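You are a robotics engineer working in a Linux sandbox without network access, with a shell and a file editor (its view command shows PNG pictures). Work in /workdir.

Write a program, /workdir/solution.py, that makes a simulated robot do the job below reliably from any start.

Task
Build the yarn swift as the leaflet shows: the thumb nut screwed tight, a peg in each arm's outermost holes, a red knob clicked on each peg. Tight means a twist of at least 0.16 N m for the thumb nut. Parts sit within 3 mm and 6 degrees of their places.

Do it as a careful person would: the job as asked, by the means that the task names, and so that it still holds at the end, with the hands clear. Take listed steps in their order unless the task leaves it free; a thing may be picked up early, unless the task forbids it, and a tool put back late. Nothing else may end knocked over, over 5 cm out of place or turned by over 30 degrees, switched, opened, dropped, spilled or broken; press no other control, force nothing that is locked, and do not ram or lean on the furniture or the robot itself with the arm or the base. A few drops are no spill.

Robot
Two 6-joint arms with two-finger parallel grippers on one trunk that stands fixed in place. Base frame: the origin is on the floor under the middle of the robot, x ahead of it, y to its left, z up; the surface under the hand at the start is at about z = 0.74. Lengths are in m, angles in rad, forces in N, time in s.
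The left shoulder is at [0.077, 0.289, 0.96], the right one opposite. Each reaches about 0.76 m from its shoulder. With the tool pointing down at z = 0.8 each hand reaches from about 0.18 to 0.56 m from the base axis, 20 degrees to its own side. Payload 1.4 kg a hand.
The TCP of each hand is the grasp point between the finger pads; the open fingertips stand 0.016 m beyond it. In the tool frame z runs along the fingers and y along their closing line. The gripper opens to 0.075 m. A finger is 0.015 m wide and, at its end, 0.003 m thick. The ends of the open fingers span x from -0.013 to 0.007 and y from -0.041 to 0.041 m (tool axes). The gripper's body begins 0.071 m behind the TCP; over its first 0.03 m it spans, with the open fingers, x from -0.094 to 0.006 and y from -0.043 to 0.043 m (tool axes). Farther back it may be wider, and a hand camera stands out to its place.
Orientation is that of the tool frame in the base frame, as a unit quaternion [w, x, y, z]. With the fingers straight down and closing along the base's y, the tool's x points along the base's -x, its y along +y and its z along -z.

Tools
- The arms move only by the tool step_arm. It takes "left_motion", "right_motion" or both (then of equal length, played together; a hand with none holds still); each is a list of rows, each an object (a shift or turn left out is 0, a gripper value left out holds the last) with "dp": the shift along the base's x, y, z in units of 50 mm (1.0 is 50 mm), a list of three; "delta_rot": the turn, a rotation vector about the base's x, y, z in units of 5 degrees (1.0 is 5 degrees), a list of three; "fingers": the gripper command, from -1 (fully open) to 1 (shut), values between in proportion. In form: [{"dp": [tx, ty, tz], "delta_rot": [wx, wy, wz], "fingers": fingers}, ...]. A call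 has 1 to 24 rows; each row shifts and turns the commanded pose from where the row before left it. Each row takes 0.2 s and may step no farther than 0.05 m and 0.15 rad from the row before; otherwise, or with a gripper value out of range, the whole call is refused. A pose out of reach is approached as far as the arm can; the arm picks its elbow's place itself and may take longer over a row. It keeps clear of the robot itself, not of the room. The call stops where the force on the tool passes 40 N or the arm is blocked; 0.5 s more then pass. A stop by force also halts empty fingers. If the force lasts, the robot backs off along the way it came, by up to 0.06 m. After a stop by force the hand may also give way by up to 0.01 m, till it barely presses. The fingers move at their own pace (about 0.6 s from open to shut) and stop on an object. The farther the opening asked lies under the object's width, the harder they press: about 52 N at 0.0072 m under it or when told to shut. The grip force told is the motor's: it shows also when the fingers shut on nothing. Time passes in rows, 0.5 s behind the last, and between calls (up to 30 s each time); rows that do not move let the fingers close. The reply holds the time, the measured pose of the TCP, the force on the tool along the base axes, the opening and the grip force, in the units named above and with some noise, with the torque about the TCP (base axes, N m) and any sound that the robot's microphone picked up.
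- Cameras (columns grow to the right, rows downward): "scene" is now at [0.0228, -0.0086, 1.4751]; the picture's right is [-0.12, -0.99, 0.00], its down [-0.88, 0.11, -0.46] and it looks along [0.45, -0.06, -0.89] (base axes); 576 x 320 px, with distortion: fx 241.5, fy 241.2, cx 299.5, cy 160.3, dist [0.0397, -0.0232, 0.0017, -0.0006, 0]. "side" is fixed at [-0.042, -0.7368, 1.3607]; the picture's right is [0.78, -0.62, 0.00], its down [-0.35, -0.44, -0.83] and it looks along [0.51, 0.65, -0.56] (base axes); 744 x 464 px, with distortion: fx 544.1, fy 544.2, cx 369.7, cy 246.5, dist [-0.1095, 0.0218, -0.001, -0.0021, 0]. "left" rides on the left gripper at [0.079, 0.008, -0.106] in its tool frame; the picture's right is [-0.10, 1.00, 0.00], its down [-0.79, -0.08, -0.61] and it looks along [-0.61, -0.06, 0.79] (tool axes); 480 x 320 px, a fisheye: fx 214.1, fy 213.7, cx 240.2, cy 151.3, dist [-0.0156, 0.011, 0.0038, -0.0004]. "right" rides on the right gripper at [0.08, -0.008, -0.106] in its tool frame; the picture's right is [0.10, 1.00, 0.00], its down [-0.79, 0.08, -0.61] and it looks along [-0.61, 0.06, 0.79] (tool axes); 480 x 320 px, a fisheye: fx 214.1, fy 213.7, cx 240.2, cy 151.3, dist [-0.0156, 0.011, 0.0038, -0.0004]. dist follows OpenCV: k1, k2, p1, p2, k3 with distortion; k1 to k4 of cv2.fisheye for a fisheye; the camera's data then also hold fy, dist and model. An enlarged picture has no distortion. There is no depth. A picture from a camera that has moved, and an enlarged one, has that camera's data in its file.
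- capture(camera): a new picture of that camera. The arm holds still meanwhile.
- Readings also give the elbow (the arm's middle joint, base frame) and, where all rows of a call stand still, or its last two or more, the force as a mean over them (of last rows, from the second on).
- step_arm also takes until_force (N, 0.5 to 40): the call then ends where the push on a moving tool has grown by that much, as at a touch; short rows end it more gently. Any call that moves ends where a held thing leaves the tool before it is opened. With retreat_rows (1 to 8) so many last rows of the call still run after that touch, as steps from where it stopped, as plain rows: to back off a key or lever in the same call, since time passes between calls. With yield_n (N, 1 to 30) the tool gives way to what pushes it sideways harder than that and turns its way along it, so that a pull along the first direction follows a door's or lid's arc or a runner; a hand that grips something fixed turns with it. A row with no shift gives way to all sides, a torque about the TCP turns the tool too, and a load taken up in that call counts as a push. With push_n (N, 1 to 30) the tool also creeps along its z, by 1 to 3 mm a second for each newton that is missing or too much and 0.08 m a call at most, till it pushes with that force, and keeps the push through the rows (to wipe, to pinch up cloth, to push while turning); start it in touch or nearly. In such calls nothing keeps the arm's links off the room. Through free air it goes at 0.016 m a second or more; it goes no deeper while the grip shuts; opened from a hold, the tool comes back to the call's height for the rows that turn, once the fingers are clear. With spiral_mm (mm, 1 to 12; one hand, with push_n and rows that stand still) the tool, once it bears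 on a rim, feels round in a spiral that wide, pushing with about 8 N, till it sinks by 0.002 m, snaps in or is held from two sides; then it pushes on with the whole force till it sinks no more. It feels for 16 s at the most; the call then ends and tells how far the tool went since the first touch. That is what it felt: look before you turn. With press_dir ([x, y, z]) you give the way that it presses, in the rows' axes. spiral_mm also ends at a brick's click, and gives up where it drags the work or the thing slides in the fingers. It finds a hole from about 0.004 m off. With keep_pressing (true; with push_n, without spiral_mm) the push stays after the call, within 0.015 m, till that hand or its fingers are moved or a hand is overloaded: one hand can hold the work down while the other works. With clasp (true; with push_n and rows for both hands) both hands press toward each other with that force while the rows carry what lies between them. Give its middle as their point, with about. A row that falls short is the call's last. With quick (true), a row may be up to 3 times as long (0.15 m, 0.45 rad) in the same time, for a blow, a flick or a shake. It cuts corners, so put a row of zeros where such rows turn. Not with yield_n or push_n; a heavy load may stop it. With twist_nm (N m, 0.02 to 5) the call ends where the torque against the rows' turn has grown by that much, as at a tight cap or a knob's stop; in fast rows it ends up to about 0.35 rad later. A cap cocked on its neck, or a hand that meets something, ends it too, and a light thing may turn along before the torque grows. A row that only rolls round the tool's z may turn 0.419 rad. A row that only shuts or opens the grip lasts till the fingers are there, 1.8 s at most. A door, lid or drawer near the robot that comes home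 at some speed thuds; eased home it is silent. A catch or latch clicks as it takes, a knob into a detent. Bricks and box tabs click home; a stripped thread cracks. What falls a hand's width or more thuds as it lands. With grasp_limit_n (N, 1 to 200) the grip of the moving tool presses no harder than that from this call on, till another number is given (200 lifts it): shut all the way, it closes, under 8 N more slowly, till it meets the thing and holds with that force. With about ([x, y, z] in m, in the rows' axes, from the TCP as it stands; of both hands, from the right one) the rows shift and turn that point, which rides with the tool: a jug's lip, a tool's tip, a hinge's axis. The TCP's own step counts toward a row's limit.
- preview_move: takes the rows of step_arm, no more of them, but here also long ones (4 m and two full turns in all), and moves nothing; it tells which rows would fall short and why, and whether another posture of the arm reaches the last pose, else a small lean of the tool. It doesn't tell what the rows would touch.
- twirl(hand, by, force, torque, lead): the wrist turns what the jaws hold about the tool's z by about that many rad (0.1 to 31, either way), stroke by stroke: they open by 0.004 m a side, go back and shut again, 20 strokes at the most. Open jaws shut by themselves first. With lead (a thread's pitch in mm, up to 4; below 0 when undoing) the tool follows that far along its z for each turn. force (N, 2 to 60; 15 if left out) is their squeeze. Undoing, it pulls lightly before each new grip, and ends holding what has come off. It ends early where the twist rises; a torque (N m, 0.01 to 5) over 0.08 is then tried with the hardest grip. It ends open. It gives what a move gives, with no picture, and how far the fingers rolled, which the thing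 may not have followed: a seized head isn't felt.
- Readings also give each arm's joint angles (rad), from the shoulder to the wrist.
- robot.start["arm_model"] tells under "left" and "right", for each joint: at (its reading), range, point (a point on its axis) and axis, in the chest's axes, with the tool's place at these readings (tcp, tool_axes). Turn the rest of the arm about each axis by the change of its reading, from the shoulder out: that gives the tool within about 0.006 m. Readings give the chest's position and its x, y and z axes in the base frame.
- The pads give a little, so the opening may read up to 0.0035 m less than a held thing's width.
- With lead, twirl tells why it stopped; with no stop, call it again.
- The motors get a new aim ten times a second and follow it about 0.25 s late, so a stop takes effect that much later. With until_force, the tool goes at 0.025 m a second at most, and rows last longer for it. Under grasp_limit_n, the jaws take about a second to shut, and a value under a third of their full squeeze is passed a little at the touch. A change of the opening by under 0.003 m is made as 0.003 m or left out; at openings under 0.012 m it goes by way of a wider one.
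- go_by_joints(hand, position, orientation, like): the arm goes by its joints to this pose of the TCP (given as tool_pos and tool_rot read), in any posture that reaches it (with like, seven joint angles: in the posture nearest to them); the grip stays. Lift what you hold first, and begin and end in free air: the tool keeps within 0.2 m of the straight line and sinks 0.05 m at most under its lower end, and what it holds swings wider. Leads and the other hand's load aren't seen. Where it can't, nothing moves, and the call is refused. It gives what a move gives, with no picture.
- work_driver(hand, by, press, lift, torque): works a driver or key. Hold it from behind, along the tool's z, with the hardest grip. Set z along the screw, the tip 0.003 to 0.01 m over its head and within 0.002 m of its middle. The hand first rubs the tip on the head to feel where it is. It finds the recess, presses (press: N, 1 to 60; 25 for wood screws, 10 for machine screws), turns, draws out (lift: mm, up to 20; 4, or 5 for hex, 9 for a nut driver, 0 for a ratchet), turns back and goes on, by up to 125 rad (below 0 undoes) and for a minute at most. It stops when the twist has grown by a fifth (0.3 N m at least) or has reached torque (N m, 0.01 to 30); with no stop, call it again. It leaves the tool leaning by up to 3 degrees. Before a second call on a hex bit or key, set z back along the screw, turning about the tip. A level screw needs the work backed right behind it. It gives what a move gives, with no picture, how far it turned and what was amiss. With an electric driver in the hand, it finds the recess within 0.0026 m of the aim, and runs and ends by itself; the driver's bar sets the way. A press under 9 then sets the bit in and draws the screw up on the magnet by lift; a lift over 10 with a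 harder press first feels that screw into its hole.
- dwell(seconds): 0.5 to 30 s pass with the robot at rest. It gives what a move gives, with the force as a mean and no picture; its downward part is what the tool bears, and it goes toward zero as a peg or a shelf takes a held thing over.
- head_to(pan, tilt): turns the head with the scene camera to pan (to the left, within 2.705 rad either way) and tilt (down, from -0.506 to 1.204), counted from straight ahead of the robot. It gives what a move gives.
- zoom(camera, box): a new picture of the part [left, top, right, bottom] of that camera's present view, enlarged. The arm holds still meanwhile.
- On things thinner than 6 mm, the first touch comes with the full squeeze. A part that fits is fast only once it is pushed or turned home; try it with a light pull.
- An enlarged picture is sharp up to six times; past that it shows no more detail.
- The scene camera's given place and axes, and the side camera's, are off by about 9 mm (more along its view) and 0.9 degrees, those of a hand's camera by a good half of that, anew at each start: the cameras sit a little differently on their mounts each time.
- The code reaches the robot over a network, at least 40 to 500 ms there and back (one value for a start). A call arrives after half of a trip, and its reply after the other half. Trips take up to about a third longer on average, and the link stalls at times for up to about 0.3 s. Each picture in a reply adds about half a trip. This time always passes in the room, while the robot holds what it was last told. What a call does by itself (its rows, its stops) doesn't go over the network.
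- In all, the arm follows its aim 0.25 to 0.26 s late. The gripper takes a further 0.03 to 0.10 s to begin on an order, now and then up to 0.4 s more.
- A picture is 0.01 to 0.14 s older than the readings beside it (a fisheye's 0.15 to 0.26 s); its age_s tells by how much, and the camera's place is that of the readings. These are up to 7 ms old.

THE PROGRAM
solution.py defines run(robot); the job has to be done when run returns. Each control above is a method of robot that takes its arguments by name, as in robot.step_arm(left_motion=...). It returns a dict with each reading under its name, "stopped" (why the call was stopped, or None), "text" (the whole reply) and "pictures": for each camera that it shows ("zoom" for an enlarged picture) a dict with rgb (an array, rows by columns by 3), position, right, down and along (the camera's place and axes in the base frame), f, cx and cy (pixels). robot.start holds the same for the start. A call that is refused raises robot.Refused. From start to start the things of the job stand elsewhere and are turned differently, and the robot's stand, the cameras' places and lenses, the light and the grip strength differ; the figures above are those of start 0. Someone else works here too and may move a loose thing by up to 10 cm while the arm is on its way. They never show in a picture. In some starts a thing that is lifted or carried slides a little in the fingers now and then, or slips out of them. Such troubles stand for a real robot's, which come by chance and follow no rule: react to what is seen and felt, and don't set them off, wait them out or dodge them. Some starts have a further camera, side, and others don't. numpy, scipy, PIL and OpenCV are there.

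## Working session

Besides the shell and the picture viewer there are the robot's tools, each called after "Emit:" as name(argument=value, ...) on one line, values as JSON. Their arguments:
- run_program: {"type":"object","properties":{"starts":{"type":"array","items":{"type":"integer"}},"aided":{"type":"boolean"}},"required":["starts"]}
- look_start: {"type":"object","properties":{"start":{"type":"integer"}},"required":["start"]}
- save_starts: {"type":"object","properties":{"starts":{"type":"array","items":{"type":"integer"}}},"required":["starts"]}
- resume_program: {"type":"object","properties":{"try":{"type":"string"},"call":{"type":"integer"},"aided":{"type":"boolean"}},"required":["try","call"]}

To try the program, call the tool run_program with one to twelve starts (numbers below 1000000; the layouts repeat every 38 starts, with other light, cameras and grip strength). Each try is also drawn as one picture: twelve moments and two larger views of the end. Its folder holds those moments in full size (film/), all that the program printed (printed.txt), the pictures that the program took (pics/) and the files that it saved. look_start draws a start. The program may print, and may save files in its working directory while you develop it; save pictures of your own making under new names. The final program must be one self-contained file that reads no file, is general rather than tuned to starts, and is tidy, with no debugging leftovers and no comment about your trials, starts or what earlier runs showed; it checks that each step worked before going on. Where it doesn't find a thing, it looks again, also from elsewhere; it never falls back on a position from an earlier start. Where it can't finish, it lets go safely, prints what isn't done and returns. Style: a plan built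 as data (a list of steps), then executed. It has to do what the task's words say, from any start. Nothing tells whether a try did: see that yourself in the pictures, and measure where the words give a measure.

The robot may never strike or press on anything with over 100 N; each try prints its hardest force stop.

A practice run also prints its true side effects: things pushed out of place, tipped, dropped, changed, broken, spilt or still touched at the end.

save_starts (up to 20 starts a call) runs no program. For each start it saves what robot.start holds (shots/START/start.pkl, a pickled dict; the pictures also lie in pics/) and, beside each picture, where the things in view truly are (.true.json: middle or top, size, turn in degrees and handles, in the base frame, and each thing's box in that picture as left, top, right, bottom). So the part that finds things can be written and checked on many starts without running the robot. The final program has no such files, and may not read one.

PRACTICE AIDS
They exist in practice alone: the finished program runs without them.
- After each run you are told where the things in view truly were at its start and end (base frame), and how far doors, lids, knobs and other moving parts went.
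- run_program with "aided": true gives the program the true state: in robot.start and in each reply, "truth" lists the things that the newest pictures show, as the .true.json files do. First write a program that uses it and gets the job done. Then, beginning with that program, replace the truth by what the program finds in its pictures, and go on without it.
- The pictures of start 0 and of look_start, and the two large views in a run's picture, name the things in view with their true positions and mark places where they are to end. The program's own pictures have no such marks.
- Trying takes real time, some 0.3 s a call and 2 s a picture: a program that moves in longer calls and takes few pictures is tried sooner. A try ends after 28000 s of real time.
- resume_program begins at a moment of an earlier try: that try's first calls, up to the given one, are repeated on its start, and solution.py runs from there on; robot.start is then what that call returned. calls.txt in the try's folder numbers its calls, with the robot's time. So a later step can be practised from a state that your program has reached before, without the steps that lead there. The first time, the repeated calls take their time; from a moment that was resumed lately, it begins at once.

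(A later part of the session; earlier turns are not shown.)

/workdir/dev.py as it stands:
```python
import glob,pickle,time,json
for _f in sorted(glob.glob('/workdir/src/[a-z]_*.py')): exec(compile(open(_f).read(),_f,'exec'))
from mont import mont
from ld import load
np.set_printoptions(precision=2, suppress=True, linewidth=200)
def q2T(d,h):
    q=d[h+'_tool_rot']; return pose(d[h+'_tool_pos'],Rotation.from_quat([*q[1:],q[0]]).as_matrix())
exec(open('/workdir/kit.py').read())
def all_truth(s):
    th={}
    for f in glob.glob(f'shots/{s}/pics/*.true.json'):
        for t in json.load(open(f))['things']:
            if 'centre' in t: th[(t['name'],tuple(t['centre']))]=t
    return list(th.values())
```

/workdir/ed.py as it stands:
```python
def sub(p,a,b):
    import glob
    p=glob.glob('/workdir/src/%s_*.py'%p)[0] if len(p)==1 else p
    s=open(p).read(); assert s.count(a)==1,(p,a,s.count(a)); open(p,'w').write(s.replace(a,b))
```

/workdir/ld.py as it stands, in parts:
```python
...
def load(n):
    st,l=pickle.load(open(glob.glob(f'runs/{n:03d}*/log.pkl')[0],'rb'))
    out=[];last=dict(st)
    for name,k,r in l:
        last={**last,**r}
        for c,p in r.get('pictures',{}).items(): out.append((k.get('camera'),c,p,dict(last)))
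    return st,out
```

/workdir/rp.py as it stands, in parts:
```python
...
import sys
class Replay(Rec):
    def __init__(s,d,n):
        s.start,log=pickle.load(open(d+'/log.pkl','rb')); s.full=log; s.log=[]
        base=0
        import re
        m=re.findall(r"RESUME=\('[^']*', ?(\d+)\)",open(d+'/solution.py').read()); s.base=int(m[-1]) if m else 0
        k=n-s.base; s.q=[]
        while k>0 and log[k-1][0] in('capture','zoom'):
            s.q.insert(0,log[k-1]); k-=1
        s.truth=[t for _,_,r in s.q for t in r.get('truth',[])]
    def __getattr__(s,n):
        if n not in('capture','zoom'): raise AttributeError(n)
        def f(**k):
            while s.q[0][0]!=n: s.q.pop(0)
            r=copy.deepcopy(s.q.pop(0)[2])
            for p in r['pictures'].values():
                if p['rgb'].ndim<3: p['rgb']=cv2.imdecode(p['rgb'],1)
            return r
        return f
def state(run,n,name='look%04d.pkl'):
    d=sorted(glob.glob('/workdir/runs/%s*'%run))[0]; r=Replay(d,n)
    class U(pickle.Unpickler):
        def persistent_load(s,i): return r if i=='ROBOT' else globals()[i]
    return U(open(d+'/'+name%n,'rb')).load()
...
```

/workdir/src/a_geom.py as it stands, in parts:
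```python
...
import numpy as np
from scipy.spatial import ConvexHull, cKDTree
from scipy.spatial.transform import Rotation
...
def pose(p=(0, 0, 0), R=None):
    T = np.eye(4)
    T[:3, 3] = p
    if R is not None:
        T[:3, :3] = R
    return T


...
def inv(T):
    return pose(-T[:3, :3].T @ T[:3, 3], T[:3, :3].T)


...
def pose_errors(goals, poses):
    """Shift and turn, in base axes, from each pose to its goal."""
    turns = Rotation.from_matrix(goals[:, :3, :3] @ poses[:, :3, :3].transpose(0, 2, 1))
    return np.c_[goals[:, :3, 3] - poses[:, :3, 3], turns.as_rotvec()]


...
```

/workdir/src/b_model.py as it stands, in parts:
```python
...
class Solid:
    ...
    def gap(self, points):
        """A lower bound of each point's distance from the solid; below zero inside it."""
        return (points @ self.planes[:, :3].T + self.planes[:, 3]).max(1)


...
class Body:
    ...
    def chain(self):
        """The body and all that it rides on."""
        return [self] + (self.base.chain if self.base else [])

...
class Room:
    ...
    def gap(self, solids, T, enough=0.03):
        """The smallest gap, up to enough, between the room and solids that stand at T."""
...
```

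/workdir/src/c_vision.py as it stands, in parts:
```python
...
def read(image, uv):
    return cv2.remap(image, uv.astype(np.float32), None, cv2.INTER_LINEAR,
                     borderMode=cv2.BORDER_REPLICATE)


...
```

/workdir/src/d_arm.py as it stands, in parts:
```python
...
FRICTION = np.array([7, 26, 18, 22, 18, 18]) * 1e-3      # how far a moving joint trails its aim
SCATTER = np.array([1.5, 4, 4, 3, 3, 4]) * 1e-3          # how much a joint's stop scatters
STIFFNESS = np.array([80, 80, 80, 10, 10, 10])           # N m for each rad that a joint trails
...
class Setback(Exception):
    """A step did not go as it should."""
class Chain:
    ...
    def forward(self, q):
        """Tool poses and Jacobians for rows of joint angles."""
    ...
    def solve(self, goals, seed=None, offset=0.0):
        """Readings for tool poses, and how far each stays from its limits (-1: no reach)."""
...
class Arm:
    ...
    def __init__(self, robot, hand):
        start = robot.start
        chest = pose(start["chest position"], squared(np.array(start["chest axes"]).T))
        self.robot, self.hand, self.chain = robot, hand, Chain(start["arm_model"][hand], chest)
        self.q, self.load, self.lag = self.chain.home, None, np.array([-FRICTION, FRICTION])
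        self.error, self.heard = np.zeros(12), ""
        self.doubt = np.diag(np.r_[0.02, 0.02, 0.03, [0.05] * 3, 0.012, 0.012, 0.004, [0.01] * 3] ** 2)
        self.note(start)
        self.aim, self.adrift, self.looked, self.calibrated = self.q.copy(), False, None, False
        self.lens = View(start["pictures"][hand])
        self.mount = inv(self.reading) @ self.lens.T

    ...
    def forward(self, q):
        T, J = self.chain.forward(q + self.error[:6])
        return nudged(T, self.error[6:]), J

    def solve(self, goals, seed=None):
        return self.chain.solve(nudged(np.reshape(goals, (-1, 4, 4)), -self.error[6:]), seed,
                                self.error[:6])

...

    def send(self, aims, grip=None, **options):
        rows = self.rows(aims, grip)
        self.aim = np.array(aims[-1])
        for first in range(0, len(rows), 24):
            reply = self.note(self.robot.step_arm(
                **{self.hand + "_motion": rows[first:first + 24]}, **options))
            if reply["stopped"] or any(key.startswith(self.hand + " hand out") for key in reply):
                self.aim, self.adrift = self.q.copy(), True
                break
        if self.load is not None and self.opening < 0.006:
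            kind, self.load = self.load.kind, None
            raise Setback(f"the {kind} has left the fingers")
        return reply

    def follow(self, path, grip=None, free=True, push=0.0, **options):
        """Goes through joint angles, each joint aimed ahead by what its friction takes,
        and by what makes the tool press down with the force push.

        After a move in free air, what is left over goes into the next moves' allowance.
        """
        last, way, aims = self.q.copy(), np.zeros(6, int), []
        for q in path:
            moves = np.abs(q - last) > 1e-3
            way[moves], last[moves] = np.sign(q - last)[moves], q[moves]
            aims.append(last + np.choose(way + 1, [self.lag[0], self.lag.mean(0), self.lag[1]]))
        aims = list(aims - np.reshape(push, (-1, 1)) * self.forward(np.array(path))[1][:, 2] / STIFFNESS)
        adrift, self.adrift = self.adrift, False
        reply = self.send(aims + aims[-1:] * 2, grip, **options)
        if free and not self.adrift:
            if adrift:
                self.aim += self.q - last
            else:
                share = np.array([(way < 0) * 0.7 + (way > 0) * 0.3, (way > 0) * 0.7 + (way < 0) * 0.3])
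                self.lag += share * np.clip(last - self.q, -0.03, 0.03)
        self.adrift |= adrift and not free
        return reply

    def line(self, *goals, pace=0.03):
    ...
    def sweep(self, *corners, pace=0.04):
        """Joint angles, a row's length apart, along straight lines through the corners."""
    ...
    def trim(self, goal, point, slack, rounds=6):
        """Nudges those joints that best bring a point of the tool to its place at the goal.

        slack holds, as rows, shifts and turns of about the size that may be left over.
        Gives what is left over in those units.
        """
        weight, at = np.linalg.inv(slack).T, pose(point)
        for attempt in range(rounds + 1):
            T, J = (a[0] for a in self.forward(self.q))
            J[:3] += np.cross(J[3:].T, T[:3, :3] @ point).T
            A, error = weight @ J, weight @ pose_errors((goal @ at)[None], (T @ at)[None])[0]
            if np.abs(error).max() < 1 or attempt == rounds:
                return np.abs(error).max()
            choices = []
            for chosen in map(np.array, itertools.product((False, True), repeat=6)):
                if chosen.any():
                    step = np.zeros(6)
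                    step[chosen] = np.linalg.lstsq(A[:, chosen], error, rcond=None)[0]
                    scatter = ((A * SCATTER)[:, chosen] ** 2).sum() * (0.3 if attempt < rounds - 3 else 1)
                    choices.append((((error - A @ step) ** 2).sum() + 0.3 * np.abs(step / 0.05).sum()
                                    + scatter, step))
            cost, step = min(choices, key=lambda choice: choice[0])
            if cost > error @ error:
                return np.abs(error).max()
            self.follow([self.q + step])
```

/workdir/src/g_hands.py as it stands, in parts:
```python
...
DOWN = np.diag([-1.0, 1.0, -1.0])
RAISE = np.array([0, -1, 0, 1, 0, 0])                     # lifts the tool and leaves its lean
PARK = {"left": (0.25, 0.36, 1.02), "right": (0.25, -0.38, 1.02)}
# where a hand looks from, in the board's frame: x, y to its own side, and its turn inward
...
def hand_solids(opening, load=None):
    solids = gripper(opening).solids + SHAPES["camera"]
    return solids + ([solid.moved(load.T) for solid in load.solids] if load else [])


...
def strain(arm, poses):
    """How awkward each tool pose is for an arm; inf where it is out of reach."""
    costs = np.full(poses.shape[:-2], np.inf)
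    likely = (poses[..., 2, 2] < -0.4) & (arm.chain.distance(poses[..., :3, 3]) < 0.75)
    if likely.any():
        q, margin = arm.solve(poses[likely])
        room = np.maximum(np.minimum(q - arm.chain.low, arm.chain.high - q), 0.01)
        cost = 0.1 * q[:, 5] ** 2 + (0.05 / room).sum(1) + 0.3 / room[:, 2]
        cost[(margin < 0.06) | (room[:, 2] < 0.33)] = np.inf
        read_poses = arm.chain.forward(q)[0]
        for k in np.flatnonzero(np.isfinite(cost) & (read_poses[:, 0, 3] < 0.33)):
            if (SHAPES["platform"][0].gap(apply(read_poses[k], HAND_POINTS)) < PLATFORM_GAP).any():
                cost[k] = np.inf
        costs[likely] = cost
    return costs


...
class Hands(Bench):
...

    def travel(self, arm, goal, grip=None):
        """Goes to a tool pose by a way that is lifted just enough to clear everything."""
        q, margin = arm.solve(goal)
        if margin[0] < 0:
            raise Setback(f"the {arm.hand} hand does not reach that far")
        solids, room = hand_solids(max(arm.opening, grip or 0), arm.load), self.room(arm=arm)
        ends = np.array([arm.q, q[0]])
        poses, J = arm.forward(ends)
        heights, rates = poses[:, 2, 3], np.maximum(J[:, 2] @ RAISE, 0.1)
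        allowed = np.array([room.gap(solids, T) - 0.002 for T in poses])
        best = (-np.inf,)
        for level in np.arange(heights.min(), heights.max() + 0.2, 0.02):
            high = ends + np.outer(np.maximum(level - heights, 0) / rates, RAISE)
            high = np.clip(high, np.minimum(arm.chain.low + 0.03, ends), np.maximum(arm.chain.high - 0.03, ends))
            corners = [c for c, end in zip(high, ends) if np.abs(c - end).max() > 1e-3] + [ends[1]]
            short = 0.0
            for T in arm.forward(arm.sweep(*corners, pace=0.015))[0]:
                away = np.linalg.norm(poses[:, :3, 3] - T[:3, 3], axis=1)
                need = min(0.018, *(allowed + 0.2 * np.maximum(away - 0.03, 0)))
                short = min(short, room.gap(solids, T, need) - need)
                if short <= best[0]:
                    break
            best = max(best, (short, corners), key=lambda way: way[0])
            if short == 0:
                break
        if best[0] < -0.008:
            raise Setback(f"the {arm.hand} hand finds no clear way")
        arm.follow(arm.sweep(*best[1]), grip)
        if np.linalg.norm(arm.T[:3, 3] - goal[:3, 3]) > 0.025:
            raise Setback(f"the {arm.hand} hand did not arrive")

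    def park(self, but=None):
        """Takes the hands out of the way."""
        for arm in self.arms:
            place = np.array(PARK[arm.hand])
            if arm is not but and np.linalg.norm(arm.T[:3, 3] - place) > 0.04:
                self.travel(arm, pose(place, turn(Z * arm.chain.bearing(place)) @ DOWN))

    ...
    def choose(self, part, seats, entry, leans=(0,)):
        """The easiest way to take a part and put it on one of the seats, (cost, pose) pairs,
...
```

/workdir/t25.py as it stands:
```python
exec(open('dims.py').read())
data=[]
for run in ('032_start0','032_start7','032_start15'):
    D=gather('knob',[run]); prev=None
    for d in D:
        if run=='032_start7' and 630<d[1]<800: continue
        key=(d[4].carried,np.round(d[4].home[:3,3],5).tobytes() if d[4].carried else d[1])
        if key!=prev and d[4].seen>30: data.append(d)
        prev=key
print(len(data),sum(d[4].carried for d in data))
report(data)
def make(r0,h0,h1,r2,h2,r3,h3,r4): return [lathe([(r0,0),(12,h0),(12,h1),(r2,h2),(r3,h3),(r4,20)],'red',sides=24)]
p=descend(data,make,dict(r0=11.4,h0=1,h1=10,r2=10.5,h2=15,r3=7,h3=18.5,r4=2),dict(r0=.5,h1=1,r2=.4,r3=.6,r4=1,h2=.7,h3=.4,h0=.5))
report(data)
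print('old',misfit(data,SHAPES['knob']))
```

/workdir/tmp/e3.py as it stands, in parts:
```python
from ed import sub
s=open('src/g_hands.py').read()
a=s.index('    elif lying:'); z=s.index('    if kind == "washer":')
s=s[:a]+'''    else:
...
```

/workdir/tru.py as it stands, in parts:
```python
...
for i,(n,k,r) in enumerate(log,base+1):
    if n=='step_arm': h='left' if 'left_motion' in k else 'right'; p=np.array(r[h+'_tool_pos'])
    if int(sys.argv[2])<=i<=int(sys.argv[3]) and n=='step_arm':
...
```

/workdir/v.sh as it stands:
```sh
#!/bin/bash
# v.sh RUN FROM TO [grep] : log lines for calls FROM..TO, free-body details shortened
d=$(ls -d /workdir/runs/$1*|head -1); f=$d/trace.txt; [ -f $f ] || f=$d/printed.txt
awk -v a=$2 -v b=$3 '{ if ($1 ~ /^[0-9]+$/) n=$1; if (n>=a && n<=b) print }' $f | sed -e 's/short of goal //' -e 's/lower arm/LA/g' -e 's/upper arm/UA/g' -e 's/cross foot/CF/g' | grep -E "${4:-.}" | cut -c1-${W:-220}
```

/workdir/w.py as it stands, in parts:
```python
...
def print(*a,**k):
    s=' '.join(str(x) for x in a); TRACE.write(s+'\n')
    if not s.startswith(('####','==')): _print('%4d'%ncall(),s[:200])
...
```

```bash
cd /workdir && free -g; ls -la runs/032_start7/log.pkl; du -sh runs; df -h . | tail -1; python3 - <<'E'
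from ed import sub
sub('rp.py',"s.start,log=pickle.load(open(d+'/log.pkl','rb')); s.full=log; s.log=[]","s.start,log=logof(d); s.log=[]")
sub('rp.py',"class Replay(Rec):","@functools.lru_cache(1)\ndef logof(d): return pickle.load(open(d+'/log.pkl','rb'))\nclass Replay(Rec):")
E
time python3 t25.py
```

```text
               total        used        free      shared  buff/cache   available
Mem:               3           0           3           0           0           3
Swap:              0           0           0
-rw-r--r-- 1 agent agent 65768374 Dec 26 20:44 runs/032_start7/log.pkl
12G	runs
/dev/vda        252G   13G   69G  16% /
40 16
032_start0 486 sup 0.72/80 tilt 0.6 true 0 from home [-0.3  0.3  0.1] mm [0.14 0.4  0.  ] deg
032_start0 525 sup 0.85/74 tilt 0.9 true 1 from home [-0.3  0.2 -0.4] mm [0.06 1.28 0.03] deg
032_start0 561 sup 0.83/76 tilt 2.1 true 5 from home [-0.6  0.3  1.3] mm [0.05 1.46 0.01] deg
032_start0 576 sup 0.66/77 tilt 0.1 true 1 from home [1.  0.2 1.7] mm [0.04 0.16 0.03] deg
032_start0 619 sup 0.93/84 tilt 1.0 true 1 from home [-0.4  0.2  0.3] mm [ 0.07 -0.33 -0.02] deg
032_start0 640 sup 0.72/78 tilt 2.2 true 3 from home [1.8 0.  0.6] mm [0.02 0.15 0.03] deg
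032_start0 695 sup 0.94/85 tilt 1.0 true 1 from home [1.2 0.  1.5] mm [-0.04 -0.54 -0.02] deg
032_start7 38 sup 0.90/84 tilt 3.1 true 2 from home [ 1.6  0.  -0.3] mm [ 0.01 -2.08  0.  ] deg
032_start7 475 sup 0.89/87 tilt 1.5 true 1 from home [0.1 0.1 0.6] mm [-0.   -0.42 -0.  ] deg
032_start7 502 sup 0.78/72 tilt 0.3 true 0 from home [-1.3  0.2 -2. ] mm [ 0.06  0.52 -0.02] deg
032_start7 571 sup 0.82/72 tilt 1.6 true 0 from home [ 1.2  0.  -0.6] mm [-0.04  1.07  0.01] deg
032_start7 613 sup 0.81/77 tilt 1.0 true 2 from home [ 0.3  0.2 -2.9] mm [0.15 1.21 0.03] deg
032_start7 828 sup 0.80/75 tilt 0.4 true 1 from home [ 0.8  0.1 -1.7] mm [-0.02  1.52  0.03] deg
032_start15 472 sup 0.84/80 tilt 0.9 true 1 from home [-0.4  0.2  1.4] mm [ 0.08  0.44 -0.01] deg
032_start15 502 sup 0.82/80 tilt 0.9 true 1 from home [-0.2  0.1 -0.8] mm [0.06 0.41 0.01] deg
032_start15 531 sup 0.76/84 tilt 1.4 true 2 from home [-0.7  0.3  1. ] mm [0.16 0.59 0.04] deg
0.7738282289012488 {'r0': 11.4, 'h0': 1, 'h1': 10, 'r2': 10.5, 'h2': 15, 'r3': 7, 'h3': 18.5, 'r4': 2}
0.724 {'r0': 10.9, 'h0': 1, 'h1': 11, 'r2': 10.5, 'h2': 15, 'r3': 7, 'h3': 18.5, 'r4': 1}
0.724 {'r0': 10.9, 'h0': 1, 'h1': 11, 'r2': 10.5, 'h2': 15, 'r3': 7, 'h3': 18.5, 'r4': 1}
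0.708 {'r0': 10.9, 'h0': 1, 'h1': 11, 'r2': 10.5, 'h2': 15.35, 'r3': 6.7, 'h3': 18.5, 'r4': 1}
032_start0 486 sup 0.70/77 tilt 0.5 true 0 from home [-0.2  0.3 -0.2] mm [ 0.12  0.3  -0.04] deg
032_start0 525 sup 0.84/77 tilt 1.0 true 1 from home [-0.1  0.2 -0.5] mm [ 0.1  -0.15  2.12] deg
032_start0 561 sup 0.94/80 tilt 2.5 true 5 from home [-1.7  0.4  1.9] mm [0.16 1.84 1.22] deg
032_start0 576 sup 0.84/80 tilt 0.5 true 1 from home [1.6 0.2 0.9] mm [ 0.05 -0.42  1.17] deg
032_start0 619 sup 0.88/83 tilt 0.7 true 1 from home [-0.4  0.3  0. ] mm [ 0.11  0.16 -0.8 ] deg
032_start0 640 sup 0.73/79 tilt 2.4 true 3 from home [ 1.8 -0.   0.4] mm [-0.04 -0.28  0.49] deg
032_start0 695 sup 0.83/84 tilt 1.3 true 1 from home [1.3 0.  1.2] mm [-0.01 -0.89 -0.21] deg
032_start7 38 sup 0.89/80 tilt 3.2 true 2 from home [ 1.7  0.  -0.6] mm [ 0.02 -2.21  0.1 ] deg
032_start7 475 sup 0.89/81 tilt 1.6 true 1 from home [0.2 0.1 0.4] mm [-0.01 -0.66 -0.47] deg
032_start7 502 sup 0.80/70 tilt 0.4 true 0 from home [-1.2  0.2 -2.4] mm [ 0.08  0.64 -0.83] deg
032_start7 571 sup 0.91/68 tilt 1.0 true 0 from home [ 1.4  0.1 -0.6] mm [-0.01 -0.36  0.7 ] deg
032_start7 613 sup 0.83/78 tilt 0.8 true 2 from home [-0.   0.2 -2.9] mm [0.21 1.   1.6 ] deg
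032_start7 828 sup 0.88/75 tilt 0.4 true 1 from home [ 0.3  0.1 -1.4] mm [0.   1.03 2.13] deg
032_start15 472 sup 0.94/79 tilt 0.6 true 1 from home [-0.4  0.2  1.2] mm [0.05 0.8  0.56] deg
032_start15 502 sup 0.81/79 tilt 0.9 true 1 from home [-0.1  0.2 -1.1] mm [0.09 0.56 1.07] deg
032_start15 531 sup 0.82/80 tilt 1.4 true 2 from home [-0.7  0.3  0.8] mm [0.17 0.53 2.13] deg
old 0.731986074631201
real	1m47.964s
user	1m44.611s
sys	0m3.925s
```

```bash
cd /workdir && ls runs/032_start7 | grep -v -E '^(o[0-9]|look|state_|travel)' ; cat slip.py; for s in 0 6 7 15; do echo == $s; python3 slip.py 032_start$s | head -20; done; grep -c . runs/032_start7/calls.txt; tail -3 runs/032_start7/calls.txt | cut -c1-200
```

```text
calls.txt
film
film.png
log.pkl
pics
printed.txt
solution.py
exec(open('dev.py').read())
import sys
for d in sys.argv[1:]:
  for d in sorted(glob.glob('runs/%s*'%d)):
    st,l=pickle.load(open(d+'/log.pkl','rb')); held={}
    print(d)
    for i,(n,k,x) in enumerate(l):
        if 'left_opening' not in x: continue
        for h in('left','right'):
            T=q2T(x,h); ts=[t for t in x.get('truth',[]) if 'centre' in t and t['name'] in('cross foot','swift spacer','thrust washer','thumb nut','swift peg','peg knob','swift arm','swift foot')]
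            if x[h+'_gripper_force']>15 and x[h+'_opening']>.006 and ts:
                t=min(ts,key=lambda t:np.linalg.norm(t['centre']-T[:3,3])) if h not in held else min([t for t in ts if t['name']==held[h][0]] or ts,key=lambda t:np.linalg.norm(t['centre']-T[:3,3]))
                p=apply(inv(T),t['centre'])*1000
                held.setdefault(h,(t['name'],i,[]))[2].append((p,t['tilt'],T[2,:3]))
            elif h in held:
                nm,i0,ps=held.pop(h); P=np.array([p[0] for p in ps]); j=np.flatnonzero(np.abs(np.diff(P,axis=0)).max(1)>1.6)
                if nm!='thumb nut' or len(j): print(' ',i0,h,nm,len(ps),'up in tool',np.round(ps[0][2],2),'start',np.round(P[0]),[(int(a)+1,np.round(P[a+1]-P[a]).astype(int).tolist(),ps[a+1][1]-ps[a][1]) for a in j])
== 0
runs/032_start0
  18 right swift foot 4 up in tool [-0.12  0.14 -0.98] start [ 28.   1. -26.] [(1, [0, 0, 2], -1), (2, [4, -5, -7], 0), (3, [-1, 2, 0], -1)]
  35 left cross foot 18 up in tool [-0.29  0.03 -0.96] start [-39.   1.  19.] [(2, [-3, -10, 0], -1), (4, [0, 4, 0], 0), (7, [2, -2, 1], 0), (11, [1, 2, 1], 0)]
  76 left swift spacer 4 up in tool [-0.21  0.15 -0.97] start [-6. -6. -2.] [(2, [3, 5, 2], -14)]
  93 right swift spacer 13 up in tool [-0.53  0.04 -0.85] start [  8. -11.   8.] [(2, [-7, 5, -2], -1), (3, [-1, -3, -1], 0), (4, [2, 1, 1], -1)]
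  119 left thrust washer 9 up in tool [-0.42 -0.04 -0.9 ] start [-4. -4.  9.] [(2, [-1, -5, 2], 0)]
  143 left swift arm 10 up in tool [-0.42  0.19 -0.89] start [-23.   1.  22.] [(1, [2, -1, 3], 1), (2, [-4, -9, 2], -1)]
  169 right swift arm 25 up in tool [-0.1   0.22 -0.97] start [28. -2. 15.] [(1, [1, -1, 3], -6), (2, [0, 0, -2], 1), (3, [1, 6, -6], -8), (5, [2, -5, 0], 11), (21, [-1, -1, -2], 0), (22, [2, 0, 1], 0)]
  215 right thumb nut 16 up in tool [-0.39  0.05 -0.92] start [ 9. -9. 14.] [(2, [-2, 5, -1], 0), (3, [0, -2, -1], 1), (13, [2, 0, 1], 0), (14, [-2, 0, -2], 0), (15, [2, 0, 2], 0)]
  245 right thumb nut 5 up in tool [-0.04 -0.06 -1.  ] start [ 9.  6. 14.] [(1, [2, -4, -4], 0), (2, [-9, -7, 3], 0), (3, [-8, 8, 2], 0)]
  254 right thumb nut 4 up in tool [-0.05 -0.06 -1.  ] start [ 8.  7. 11.] [(1, [-6, -12, 0], 0), (2, [-10, 8, 3], 0)]
  262 right thumb nut 4 up in tool [-0.05 -0.07 -1.  ] start [ 8.  6. 14.] [(1, [-5, -11, -1], 0), (2, [-10, 7, 3], 0)]
  271 right thumb nut 4 up in tool [-0.04 -0.06 -1.  ] start [ 8.  6. 14.] [(1, [-5, -12, 0], 0), (2, [-10, 8, 3], 0)]
  279 right thumb nut 4 up in tool [-0.04 -0.07 -1.  ] start [ 7.  6. 15.] [(1, [-5, -12, -2], 0), (2, [-11, 9, 4], 0)]
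  288 right thumb nut 4 up in tool [-0.04 -0.07 -1.  ] start [ 8.  7. 14.] [(1, [-6, -13, 0], 0), (2, [-10, 9, 3], 0)]
  298 right thumb nut 4 up in tool [-0.03 -0.07 -1.  ] start [ 8.  7. 13.] [(1, [-6, -13, 0], 0), (2, [-10, 9, 3], 0)]
  308 right thumb nut 10 up in tool [-0.05 -0.08 -1.  ] start [ 8.  7. 15.] [(1, [2, -6, -4], 0), (2, [-2, -4, 0], 0), (3, [-2, -2, 1], 0), (4, [-2, -1, 2], 0), (5, [-3, 0, 1], 0), (6, [-3, 1, 1], 0), (7, [-2, 3, 1], 0), (8, [-2, 4, 0], 0)]
  323 right thumb nut 10 up in tool [-0.04 -0.07 -1.  ] start [ 7.  6. 15.] [(1, [2, -5, -4], 0), (2, [-1, -4, 0], 0), (3, [-3, -2, 0], 0), (4, [-2, 0, 3], 0), (5, [-3, 0, 1], 0), (6, [-3, 1, 1], 0), (7, [-2, 2, 1], 0), (8, [-3, 4, 0], 0)]
  339 right thumb nut 5 up in tool [-0.05 -0.07 -1.  ] start [ 8.  7. 15.] [(1, [0, -6, -4], 0), (2, [-1, -4, 0], 0), (3, [-1, -2, -2], 0), (4, [0, 1, 4], 0)]
  353 right swift peg 13 up in tool [-0.38  0.04 -0.93] start [ 5. -1. 17.] [(1, [2, 1, 2], 0), (2, [4, -9, 0], -1), (8, [-1, -2, -1], 1), (12, [2, 2, 1], -4)]
== 6
runs/032_start6
  44 left swift foot 4 up in tool [-0.31  0.02 -0.95] start [ 48.   4. -39.] [(1, [0, -2, 2], 2), (2, [4, -2, -2], -1)]
  61 right peg knob 4 up in tool [-0.03  0.01 -1.  ] start [-2.  8. 10.] [(2, [2, -6, -3], 1)]
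  77 left cross foot 10 up in tool [-0.14  0.03 -0.99] start [31. -4.  5.] [(1, [0, 0, 2], -1), (2, [-5, 8, -2], 0)]
  102 left swift spacer 4 up in tool [ 0.03  0.29 -0.96] start [6. 3. 3.] [(1, [0, 1, 2], 0), (2, [-7, -5, -6], -19)]
  117 left swift spacer 16 up in tool [-0.24  0.03 -0.97] start [-0.  1.  4.] [(2, [2, 3, -1], -1)]
  145 left thrust washer 11 up in tool [-0.25  0.01 -0.97] start [ 3.  2. 11.] [(10, [-1, 0, -2], 0)]
  170 left swift arm 9 up in tool [-0.13  0.13 -0.98] start [26. -3.  9.] [(1, [-1, -1, 2], -1), (2, [1, 6, -2], -3), (8, [-1, 2, -2], 0)]
  196 right swift arm 17 up in tool [-0.42 -0.05 -0.91] start [25.  1. -4.] [(4, [-3, -10, 3], -20), (5, [1, 15, -1], 20), (15, [2, -1, 1], 0)]
  231 left thumb nut 4 up in tool [ 0.54 -0.01 -0.84] start [-2. -1.  4.] [(2, [1, -2, 4], 75), (3, [0, 2, -1], 2)]
  246 left thumb nut 15 up in tool [-0.23  0.03 -0.97] start [ 1.  1. 13.] [(2, [3, 3, 0], 1), (7, [1, -1, 2], 0), (8, [0, 1, -2], 0), (14, [2, 0, 1], 0)]
  278 left thumb nut 5 up in tool [-0.   -0.03 -1.  ] start [-8. -1. 16.] [(1, [3, 2, -2], 0), (2, [12, 2, 1], 1), (3, [-3, -10, 1], -1)]
  289 left thumb nut 4 up in tool [ 0.   -0.02 -1.  ] start [-4. -2.  8.] [(1, [9, 8, -3], 1), (2, [2, -13, 2], 0)]
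  298 left thumb nut 4 up in tool [-0.   -0.03 -1.  ] start [-6. -2.  9.] [(1, [10, 8, -2], 0), (2, [2, -13, 3], -1)]
  308 left thumb nut 4 up in tool [ 0.01 -0.02 -1.  ] start [-8.  0. 10.] [(1, [9, 6, -3], 0), (2, [2, -13, 2], 0)]
  317 left thumb nut 4 up in tool [-0.   -0.03 -1.  ] start [-5. -1.  8.] [(1, [10, 7, -2], 0), (2, [1, -12, 3], -1)]
  326 left thumb nut 4 up in tool [-0.   -0.02 -1.  ] start [-6. -1.  8.] [(1, [11, 7, -2], -1), (2, [2, -13, 2], 0)]
  335 left thumb nut 4 up in tool [-0.01 -0.03 -1.  ] start [-8. -2.  9.] [(1, [12, 8, -2], -1), (2, [1, -14, 2], 0)]
  345 left thumb nut 10 up in tool [-0.   -0.03 -1.  ] start [-8. -1. 11.] [(1, [4, 3, -2], 0), (2, [0, 3, 0], 0), (3, [4, 2, 0], 0), (4, [4, 0, 0], 0), (5, [3, -3, 2], -1), (6, [3, -4, 0], 1), (7, [0, -5, 0], 0), (8, [-5, -2, 0], -1)]
  362 left thumb nut 10 up in tool [ 0.   -0.03 -1.  ] start [-8. -1. 12.] [(1, [3, 2, -3], 0), (2, [0, 3, 0], 0), (3, [3, 2, 0], 0), (4, [4, 0, 0], -1), (5, [3, -2, 2], 1), (6, [3, -4, 0], 0), (7, [-1, -6, 1], -1), (8, [-5, -1, 1], 0)]
== 7
runs/032_start7
  18 right swift foot 4 up in tool [-0.08 -0.01 -1.  ] start [ 37.  -8. -26.] [(2, [-3, 1, 0], -1)]
  33 right peg knob 4 up in tool [ 0.03  0.06 -1.  ] start [ -1. -11.   8.] [(2, [-2, 5, -3], 1), (3, [1, -2, -1], -1)]
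  49 left cross foot 7 up in tool [-0.16  0.   -0.99] start [30. -2.  2.] [(4, [-4, 1, 2], -6), (5, [4, 0, -3], 6), (6, [-2, 0, 1], 1)]
  69 left cross foot 11 up in tool [-0.16  0.01 -0.99] start [29. -3.  6.] [(2, [-4, 4, 2], 0), (3, [1, -2, 0], 0)]
  96 left swift spacer 13 up in tool [-0.22 -0.   -0.98] start [-1. -0.  2.] []
  122 right thrust washer 15 up in tool [-0.36  0.12 -0.93] start [ 6. -7. 19.] [(1, [1, 1, 2], 0), (2, [-5, 2, -7], 1), (3, [-1, -2, 1], 0), (14, [-1, 1, -2], 0)]
  151 left swift arm 12 up in tool [-0.3   0.01 -0.95] start [29. -2.  1.] [(2, [-1, 2, 3], -2)]
  183 right swift arm 20 up in tool [-0.07  0.03 -1.  ] start [29. -9.  9.] [(1, [0, 0, 2], -1), (4, [-3, 6, -2], -4), (5, [0, -2, 2], 5), (12, [-1, 0, -2], 0), (14, [1, 1, 2], 1), (19, [-1, -1, -2], -179)]
  224 right thumb nut 15 up in tool [-0.54  0.13 -0.83] start [15. -8. 21.] [(1, [0, 3, 2], 0), (2, [-10, 1, -7], 0)]
  255 left thumb nut 5 up in tool [ 0.02  0.01 -1.  ] start [-4. -2. 14.] [(1, [3, 1, -1], 0), (2, [5, 2, 0], 0), (3, [-1, -5, -1], -1)]
  266 left thumb nut 4 up in tool [ 0.02  0.01 -1.  ] start [-4. -2. 16.] [(1, [6, 6, -2], -1), (2, [2, -8, -1], 0)]
  274 left thumb nut 4 up in tool [ 0.01  0.01 -1.  ] start [-5. -1. 16.] [(1, [6, 6, -2], 0), (2, [2, -8, -1], 0)]
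  283 left thumb nut 4 up in tool [ 0.01  0.01 -1.  ] start [-6. -1. 15.] [(1, [7, 5, -3], 0), (2, [2, -8, 1], 0)]
  291 left thumb nut 4 up in tool [ 0.01  0.   -1.  ] start [-5. -1. 16.] [(1, [6, 5, -3], 0), (2, [2, -8, 1], 0)]
  300 left thumb nut 4 up in tool [ 0.01  0.   -1.  ] start [-5. -2. 17.] [(1, [6, 6, -3], 0), (2, [1, -8, -1], 0)]
  310 left thumb nut 4 up in tool [ 0.01  0.   -1.  ] start [-5. -2. 17.] [(1, [7, 6, -2], 0), (2, [2, -9, 0], 0)]
  319 left thumb nut 10 up in tool [ 0.01  0.   -1.  ] start [-6. -1. 16.] [(1, [2, 1, -3], 1), (2, [-1, 3, 0], 0), (3, [3, 1, 1], -1), (4, [3, 0, 0], 0), (5, [3, -1, 0], 0), (6, [2, -3, 0], 0), (7, [0, -3, 0], 0), (8, [-3, -1, 0], 0)]
  334 left thumb nut 10 up in tool [ 0.01  0.   -1.  ] start [-5. -2. 17.] [(1, [3, 2, -3], 0), (2, [-1, 2, 0], 1), (3, [2, 1, 0], -1), (4, [2, 0, 0], 0), (5, [3, -1, 1], 0), (6, [1, -3, 0], 0), (7, [0, -3, -1], 0), (8, [-3, -1, 0], 0)]
  349 left thumb nut 5 up in tool [ 0.01  0.   -1.  ] start [-7. -1. 17.] [(1, [3, 1, -2], 0), (2, [0, 2, 0], 1), (3, [2, 0, -2], -1), (4, [0, 0, 3], 0)]
== 15
runs/032_start15
  21 left cross foot 10 up in tool [-0.06  0.02 -1.  ] start [23.  6.  7.] [(1, [3, -1, 1], -1), (2, [6, 2, 0], 0), (6, [2, -1, 0], 1)]
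  48 right swift spacer 15 up in tool [-0.39  0.06 -0.92] start [ 4. -7. 10.] [(1, [-1, 3, 1], 1), (2, [-4, 2, -4], 0)]
  76 left thrust washer 7 up in tool [-0.25 -0.07 -0.97] start [ 0.  4. 14.] [(2, [0, 3, -1], 0), (6, [-1, 0, -2], 0)]
  95 left swift arm 12 up in tool [-0.2   0.01 -0.98] start [21.  6.  6.] [(1, [1, -1, 2], 1), (2, [1, 3, 1], 0), (11, [0, 1, -2], 0)]
  127 right swift arm 15 up in tool [-0.32  0.01 -0.95] start [27. -2.  0.] [(2, [0, 0, 4], 1), (10, [2, 0, 2], 0)]
  159 right thumb nut 35 up in tool [-0.5   0.08 -0.86] start [10. -5. 15.] [(2, [-6, 2, -6], -2), (8, [-1, 2, 0], 0), (17, [1, 2, 2], -1), (18, [-1, 0, -2], 1), (19, [1, -2, 2], 0), (20, [0, 2, 1], -1), (34, [2, 1, 0], 0)]
  215 left thumb nut 5 up in tool [ 0.05 -0.02 -1.  ] start [-2.  3. 16.] [(1, [0, 0, -3], 0), (2, [5, 6, -3], 0), (3, [3, -4, 1], 1)]
  226 left thumb nut 4 up in tool [ 0.05 -0.01 -1.  ] start [-4.  2. 18.] [(1, [2, 6, -7], 0), (2, [7, -4, 1], 0)]
  234 left thumb nut 4 up in tool [ 0.05 -0.02 -1.  ] start [-5.  3. 19.] [(1, [1, 5, -6], 0), (2, [6, -4, 1], 0)]
  243 left thumb nut 4 up in tool [ 0.05 -0.02 -1.  ] start [-3.  3. 19.] [(1, [0, 6, -6], 0), (2, [7, -5, 2], 0)]
  252 left thumb nut 4 up in tool [ 0.05 -0.01 -1.  ] start [-5.  2. 19.] [(1, [2, 7, -6], 0), (2, [7, -5, 2], 0)]
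  262 left thumb nut 4 up in tool [ 0.04 -0.02 -1.  ] start [-3.  3. 20.] [(1, [1, 4, -7], 0), (2, [6, -4, 1], 0)]
  270 left thumb nut 4 up in tool [ 0.04 -0.02 -1.  ] start [-3.  2. 19.] [(1, [1, 6, -7], 0), (2, [7, -5, 1], 0)]
  280 left thumb nut 10 up in tool [ 0.05 -0.01 -1.  ] start [-4.  2. 18.] [(1, [1, 1, -3], 0), (2, [-1, 3, -1], 0), (3, [1, 2, 0], 0), (4, [2, 1, -1], 0), (5, [3, 0, 1], 0), (6, [2, -1, 0], 0), (7, [1, -3, 0], 0)]
  296 left thumb nut 10 up in tool [ 0.05 -0.02 -1.  ] start [-3.  3. 19.] [(1, [0, 0, -3], 0), (2, [-2, 2, -1], 0), (4, [2, 2, -1], 0), (5, [2, 0, 2], 0), (6, [3, -1, 0], 0), (7, [1, -2, 0], 0)]
  313 left thumb nut 6 up in tool [ 0.05 -0.02 -1.  ] start [-2.  3. 18.] [(1, [0, 0, -4], 0), (2, [-3, 1, -1], 0), (3, [1, 1, -2], 0), (5, [1, 0, 3], 0)]
  336 right swift peg 10 up in tool [-0.08  0.03 -1.  ] start [ 3.  1. 16.] [(2, [-2, -6, 1], 0)]
  359 right swift peg 22 up in tool [-0.21  0.05 -0.98] start [ 2. -2. 15.] [(21, [0, -2, 1], -4)]
  395 right swift peg 13 up in tool [-0.34  0.05 -0.94] start [ 6. -0. 16.] [(2, [1, -2, 5], 1), (8, [-1, 0, -2], -1), (9, [0, -3, 0], 5), (12, [2, 2, 2], -4)]
887
885 1464.3 s capture
886 1464.8 s zoom
887 1465.2 s zoomException ignored on flushing sys.stdout:
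BrokenPipeError: [Errno 32] Broken pipe
```

```bash
cd /workdir && python3 - <<'E'
from ed import sub
sub('a',"from scipy.spatial import ConvexHull, cKDTree","from scipy.optimize import lsq_linear\nfrom scipy.spatial import ConvexHull, cKDTree")
sub('d',"""SCATTER = np""","""LAG = np.array([-FRICTION, FRICTION])                    # the same, going either way
SCATTER = np""")
sub('d',"self.q, self.load, self.lag = self.chain.home, None, np.array([-FRICTION, FRICTION])\n        self.error, self.heard = np.zeros(12), \"\"",
"self.q, self.load, self.lag = self.chain.home, None, LAG\n        self.error, self.heard = np.zeros(12), \"\"\n        self.goal, self.shunned = None, []                # where it went last, and where things went wrong")
sub('d',"""    def send(self, aims, grip=None, **options):
        rows""","""    def send(self, aims, grip=None, **options):
        aims = np.clip(aims, self.chain.low - 0.02, self.chain.high - 0.004)
        rows""")
sub('d',"""    def follow(self, path, grip=None, free=True, push=0.0, **options):
        \"\"\"Goes through joint angles, each joint aimed ahead by what its friction takes,
        and by what makes the tool press down with the force push.
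""","""    def allowance(self, way):
        \"\"\"How far ahead to aim joints that go down (-1), stand (0) or go up (1).\"\"\"
        return np.choose(way + 1, [self.lag[0], self.lag.mean(0), self.lag[1]])

    def follow(self, path, grip=None, free=True, push=0.0, **options):
        \"\"\"Goes through joint angles, each joint aimed ahead by what its friction takes,
        and by what makes the tool press down with the force push.
""")
sub('d',"aims.append(last + np.choose(way + 1, [self.lag[0], self.lag.mean(0), self.lag[1]]))","aims.append(last + self.allowance(way))")
sub('d',"""                self.lag += share * np.clip(last - self.q, -0.03, 0.03)
        self.adrift |= adrift and not free
        return reply
""","""                self.lag = np.clip(self.lag + share * np.clip(last - self.q, -0.03, 0.03), LAG - 0.03, LAG + 0.03)
        self.adrift |= adrift and not free
        return reply

    def press(self, force):
        \"\"\"Pushes from where the tool stands; what gives way takes about 1 N a mm off the force.\"\"\"
        give = force @ self.forward(self.q)[1][0][:3] / STIFFNESS
        aim = self.q + give + self.allowance((np.sign(give) * (np.abs(give) > 0.004)).astype(int))
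        return self.send([self.aim + (aim - self.aim) * t for t in (1 / 3, 2 / 3, 1, 1)])

    def relax(self):
        return self.follow([self.q], free=False)

    def rungs(self, q, count):
        \"\"\"Joint angles that lift the tool from q in steps of 2 cm; it leans where a joint ends.\"\"\"
        found, weights = [q], np.array([1, 1, 1, 0.15, 0.15, 0.15])[:, None]
        for _ in range(count):
            A = np.vstack([weights * self.forward(q)[1][0], 0.01 * np.eye(6)])
            room = np.minimum(self.chain.low + 0.07 - q, -1e-6), np.maximum(self.chain.high - 0.07 - q, 1e-6)
            q = q + lsq_linear(A, np.r_[0.02 * Z, np.zeros(9)], room).x
            found.append(q)
        return found
""")
sub('d',"""        weight, at = np.linalg.inv(slack).T, pose(point)
        for attempt in range(rounds + 1):
            T, J = (a[0] for a in self.forward(self.q))
            J[:3] += np.cross(J[3:].T, T[:3, :3] @ point).T
            A, error = weight @ J, weight @ pose_errors((goal @ at)[None], (T @ at)[None])[0]
            if np.abs(error).max() < 1 or attempt == rounds:
                return np.abs(error).max()
""","""        weight, at, lag = np.linalg.inv(slack).T, pose(point), self.lag
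        for attempt in range(rounds + 1):
            T, J = (a[0] for a in self.forward(self.q))
            J[:3] += np.cross(J[3:].T, T[:3, :3] @ point).T
            A, error = weight @ J, weight @ pose_errors((goal @ at)[None], (T @ at)[None])[0]
            if np.abs(error).max() < 1 or attempt == rounds:
                break
""")
sub('d',"""            if cost > error @ error:
                return np.abs(error).max()
            self.follow([self.q + step])""","""            if cost > error @ error:
                break
            self.follow([self.q + step])
        if np.abs(error).max() > 2:                       # held up by something else than friction
            self.lag = lag
        return np.abs(error).max()""")
# travel
s=open('src/g_hands.py').read()
a=s.index('    def travel(self'); b=s.index('    def park(self')
s=s[:a]+'''    def travel(self, arm, goal, grip=None):
        """Goes to a tool pose by a way that is lifted, and bent, just enough to clear everything."""
        q, margin = arm.solve(goal)
        if margin[0] < 0:
            raise Setback(f"the {arm.hand} hand does not reach that far")
        solids, room = hand_solids(max(arm.opening, grip or 0), arm.load), self.room(arm=arm)
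        ends, arm.goal = arm.forward(np.array([arm.q, q[0]]))[0], q[0]
        allowed = np.array([room.gap(solids, T) - 0.002 for T in ends])

        def better(best, corners):
            """Of two ways, the one that lacks the smaller share of the clearance it should have."""
            lack = 0.0
            for T in arm.forward(arm.sweep(*corners, arm.goal, pace=0.015))[0]:
                away = np.linalg.norm(ends[:, :3, 3] - T[:3, 3], axis=1)
                need = min(0.018, *(allowed + 0.2 * np.maximum(away - 0.03, 0)))
                lack = max(lack, (need - room.gap(solids, T, need)) / (max(need, 0) + 0.004))
                if lack >= best[0]:
                    return best
            return lack, corners

        heights, best, chance = ends[:, 2, 3], (np.inf,), np.random.default_rng(len(arm.shunned))
        ladders = [arm.rungs(end, int((heights.max() + 0.22 - z) / 0.02)) for end, z in zip((arm.q, arm.goal), heights)]
        for level in np.arange(heights.min(), heights.max() + 0.2, 0.02):
            if best[0] > 0:
                best = better(best, [rungs[max(0, round((level - z) / 0.02))] for rungs, z in zip(ladders, heights)])
        best = best[0], np.linspace(*best[1], 3)
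        for _ in range(300):
            if best[0] > 0.15:
                bend = chance.normal(0, chance.choice([0.04, 0.12]), (3, 6)) * (chance.random((3, 1)) < 0.5)
                best = better(best, np.clip(best[1] + bend, arm.chain.low + 0.04, arm.chain.high - 0.04))
        if best[0] > 0.6:
            raise Setback(f"the {arm.hand} hand finds no clear way")
        arm.follow(arm.sweep(*best[1], arm.goal), grip)
        if np.linalg.norm(arm.T[:3, 3] - goal[:3, 3]) > 0.025:
            raise Setback(f"the {arm.hand} hand did not arrive")

'''+s[b:]
s=s.replace("RAISE = np.array([0, -1, 0, 1, 0, 0])                     # lifts the tool and leaves its lean\n","")
open('src/g_hands.py','w').write(s)
sub('g',"""        cost[(margin < 0.06)""","""        cost += sum(3 * np.exp(-((q - bad) ** 2).sum(1) / 0.1) for bad in arm.shunned)
        cost[(margin < 0.06)""")
E
cat > t22.py <<'E'
exec(open('rp.py').read())
def why(run,n):
    b,(arm,goal,grip)=state(run,n,'travel%04d.pkl'); arm.shunned=[]
    def follow(path,grip=None):
        P=arm.forward(path)[0]; room=b.room(arm=arm); solids=hand_solids(max(arm.opening,grip or 0),arm.load)
        print('  rows',len(path),'top',P[:,2,3].max().round(3),'gaps',[int(room.gap(solids,T)*1000) for T in P]); arm.q=path[-1]
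    arm.follow=follow; t=time.time(); print(run,n)
    try: b.travel(arm,goal,grip)
    except Setback as e: print('  ',e)
    print('  %.1fs'%(time.time()-t))
for f in sorted(glob.glob('runs/032*/travel*.pkl')):
    if f.endswith(('554.pkl','557.pkl')): continue
    why(f.split('/')[1],int(f[-8:-4]))
E
python3 t22.py; W=250 ./v.sh 032_start7 186 189;  W=250 ./v.sh 032_start0 540 562 | cut -c1-180
```

```text
032_start0 171
  rows 24 top 0.94 gaps [15, 19, 30, 30, 30, 30, 30, 30, 30, 30, 30, 30, 30, 30, 30, 30, 30, 30, 30, 30, 30, 30, 30, 11]
  0.4s
032_start0 669
  rows 33 top 1.156 gaps [30, 30, 30, 30, 30, 30, 30, 30, 30, 30, 30, 30, 30, 30, 30, 30, 30, 30, 30, 30, 30, 30, 30, 30, 30, 30, 30, 30, 30, 30, 21, 14, 5]
  0.4s
032_start15 551
  rows 17 top 1.021 gaps [30, 30, 30, 30, 30, 30, 30, 30, 19, 30, 30, 30, 30, 21, 16, 17, 12]
  0.3s
032_start6 198
  rows 27 top 1.151 gaps [11, 18, 30, 30, 30, 30, 30, 30, 30, 30, 30, 30, 30, 30, 30, 30, 30, 30, 30, 30, 30, 30, 30, 30, 30, 30, 11]
  0.5s
032_start7 185
  rows 20 top 0.937 gaps [20, 21, 30, 30, 30, 30, 30, 30, 30, 26, 27, 23, 22, 23, 27, 30, 30, 30, 30, 11]
  0.4s
032_start7 188
  rows 12 top 1.02 gaps [22, 30, 30, 30, 30, 30, 30, 30, 30, 30, 30, 30]
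  0.1s
032_start7 563
  rows 20 top 0.966 gaps [30, 30, 30, 30, 30, 30, 30, 30, 30, 30, 30, 30, 30, 30, 30, 30, 30, 30, 30, 19]
  0.2s
 186  soft  [-0.3 0 0.5 0 0.2 0] F [1.7 0.9 -2.0] tz 0.07 open 0.0295
== checkpoint real 421s call 187
find the parts: the right hand did not arrive
 188 recover
== checkpoint real 425s call 188
#### done: find the parts 3 calls
== checkpoint real 428s call 191
 540   soft  [0.3 0.6 0.6 -0.1 0.2 0.3] F [3.8 5.6 1.2] tz -0.08 open 0.0228
 540   -> press_knob True
 540  let_go right 0.045
 541   grip 0.036 ->0.0357
 544  look [0 0.5 -0.2 0 -0.1 0.2] board 0.92 | foot [-0.1 -0.5 0 0 0 0] 1.00/18 E[4,-2,0]y-0t0/0 | LA [0.5 0.1 0.1 -0.2 -0.3 -0.2] 0.99/248 E[4,-2,0]y1t0/0 | UA [0.1 -0.6 0.1 -0.2
#### done: click knob 2 onto a peg 33 calls
== checkpoint real 1491s call 544
 544 turn_arms 0.057 0.140
 544 relocate knob@[521, -497, 746]
 544  take <c4.4 right knob@[521, -497, 746] pitch 28 along 0 roll 0 tilt 32>
 545   travel right [506, -510, 813] off [5 12 -2 1 0 1]
 545   inspect right knob@[521, -497, 746]
 547    look [-1.6 -4.7 7.7 0.3 0.4 -0.6] board 0.99 | knob [0.8 -1.1 0.8 0 0 0] 1.00/73 E[4,-2,1]t32/27
 547   -> take False
 547 turn_arms 0.057 0.140
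 547 relocate knob@[520, -499, 745]
 547  take <c3.8 right knob@[520, -499, 745] pitch 20 along 0 roll 0 tilt 26>
 548   travel right [505, -515, 812] off [1.7 4.3 -2.2 0.2 0.4 0.4]
 548   inspect right knob@[520, -499, 745]
 550    look [-0.1 -0.6 -0.5 0.2 -0.1 -0.1] board 0.96 | knob [-0.1 0 -0.1 0 0 0] 0.95/75 E[4,-1,0]t26/27
 556   trim 5 x [-0.4 1.0 -3.5 -0.3 -0.1 0.2] -> [-1.7 2.0 -3.2 0.4 1.2 0.2] left 2.1
 557   grip 0.000 ->0.0224
 557   forget knob@[520, -499, 745]
 558   -> take True
 558  set_down right 
 559   travel right [375, -401, 800] off [7.0 -3.1 3.1 -0.7 -1.2 0.1]
 561   look [4.7 0.3 -5.5 0.1 -0.8 0.1] board 0.98 | knob [-0.6 0.3 1.3 0 1.5 0] 0.83/76 E[8,-4,-3]t2/5
 562   !! right {'stopped': 'stopped in row 5 (right hand): the force on the tool passed its limit at 40 N (the readings are from after the stop); the commanded pose is now the mea
 562   soft  [9.9 -4.2 -0.4 -1.2 -3.0 0.2] F [-0.3 -0.1 4.3] tz -0.06 open 0.0224
 562   let_go right 0.050
```

```bash
cd /workdir && cat > t26.py <<'E'
exec(open('rp.py').read())
st,log=logof('runs/032_start7')
for n in range(185,191):
    name,k,r=log[n-1]
    if name=='step_arm': print(n,list(k),len(list(k.values())[0]),r['text'][:900].replace('\n',' | ') if n==188 else '')
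b,(arm,goal,grip)=state('032_start7',188,'travel%04d.pkl'); print(arm.lag*1000,arm.aim-arm.q)
E
python3 t26.py; W=200 ./v.sh 032_start7 180 191
```

```text
185 ['right_motion'] 5 
186 ['right_motion'] 3 
187 ['right_motion'] 7 
188 ['right_motion'] 12 time_s: 323.2 | left_tool_pos: [0.2375, 0.3598, 1.0215] | left_tool_rot: [0.009, -0.149, 0.989, 0.001] | left_force: [1.2, 1.2, 1.4] | left_mean force: [1.88, 0.45, 1.06] | left_torque: [0.0, -0.04, -0.03] | left_opening: 0.0 | left_gripper_force: 32.3 | left_joint angles: [-0.321, -0.161, 0.0, 1.803, 1.478, 1.571, -0.023] | left_elbow: [0.0389, 0.293, 1.2211] | right_tool_pos: [0.2949, -0.3723, 1.0208] | right_tool_rot: [0.091, 0.295, 0.95, 0.053] | right_force: [8.7, 3.2, 0.7] | right_mean force: [10.01, 0.89, 2.72] | right_torque: [-0.08, -0.16, -1.16] | right_opening: 0.0298 | right_gripper_force: 55.4 | right_joint angles: [-0.417, -0.086, 0.0, 1.738, 1.318, 1.447, 0.195] | right_elbow: [0.0579, -0.2989, 1.223] | right joints allow a turn about the tool's z of: [2.094, -2.269] | the right upper arm leant on something, up to 9 N | chest position: [0.0002, -0.0002, 0.96] | chest axes: [[1.0, 0.0, 0.0], [0.0, 1.0, 0.0], [0.0, 0.
[[ -9.56 -30.74 -26.31 -15.07 -11.59 -16.66]
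 [ -0.48  15.62   7.71  13.13   9.13  14.88]] [-0.   -0.03 -0.03  0.01 -0.    0.  ]
 181   look [3.8 1.5 3.9 0.2 0.3 -0.2] board 0.98 | UA [-0.9 0.9 0 0 0 -0.2] 0.99/369 E[-7,-7,0]y-1t0/0
 183  trim 1 x [0.7 -1.3 -1.8 0 -0.1 -0.2] -> [-1.5 -0.8 -0.2 -0.1 0.2 0] left 0.7
 184  grip 0.000 ->0.0295
 184  forget UA@[468, -252, 749]
 185  -> take True
 185 insert right LA@[374, -34, 807] 
lap the other arm over it: the right hand finds no clear way
 185 recover
 186  soft  [-0.3 0 0.5 0 0.2 0] F [1.7 0.9 -2.0] tz 0.07 open 0.0295
== checkpoint real 421s call 187
find the parts: the right hand did not arrive
 188 recover
== checkpoint real 425s call 188
#### done: find the parts 3 calls
== checkpoint real 428s call 191
 191 insert right LA@[373, -35, 807] 
```

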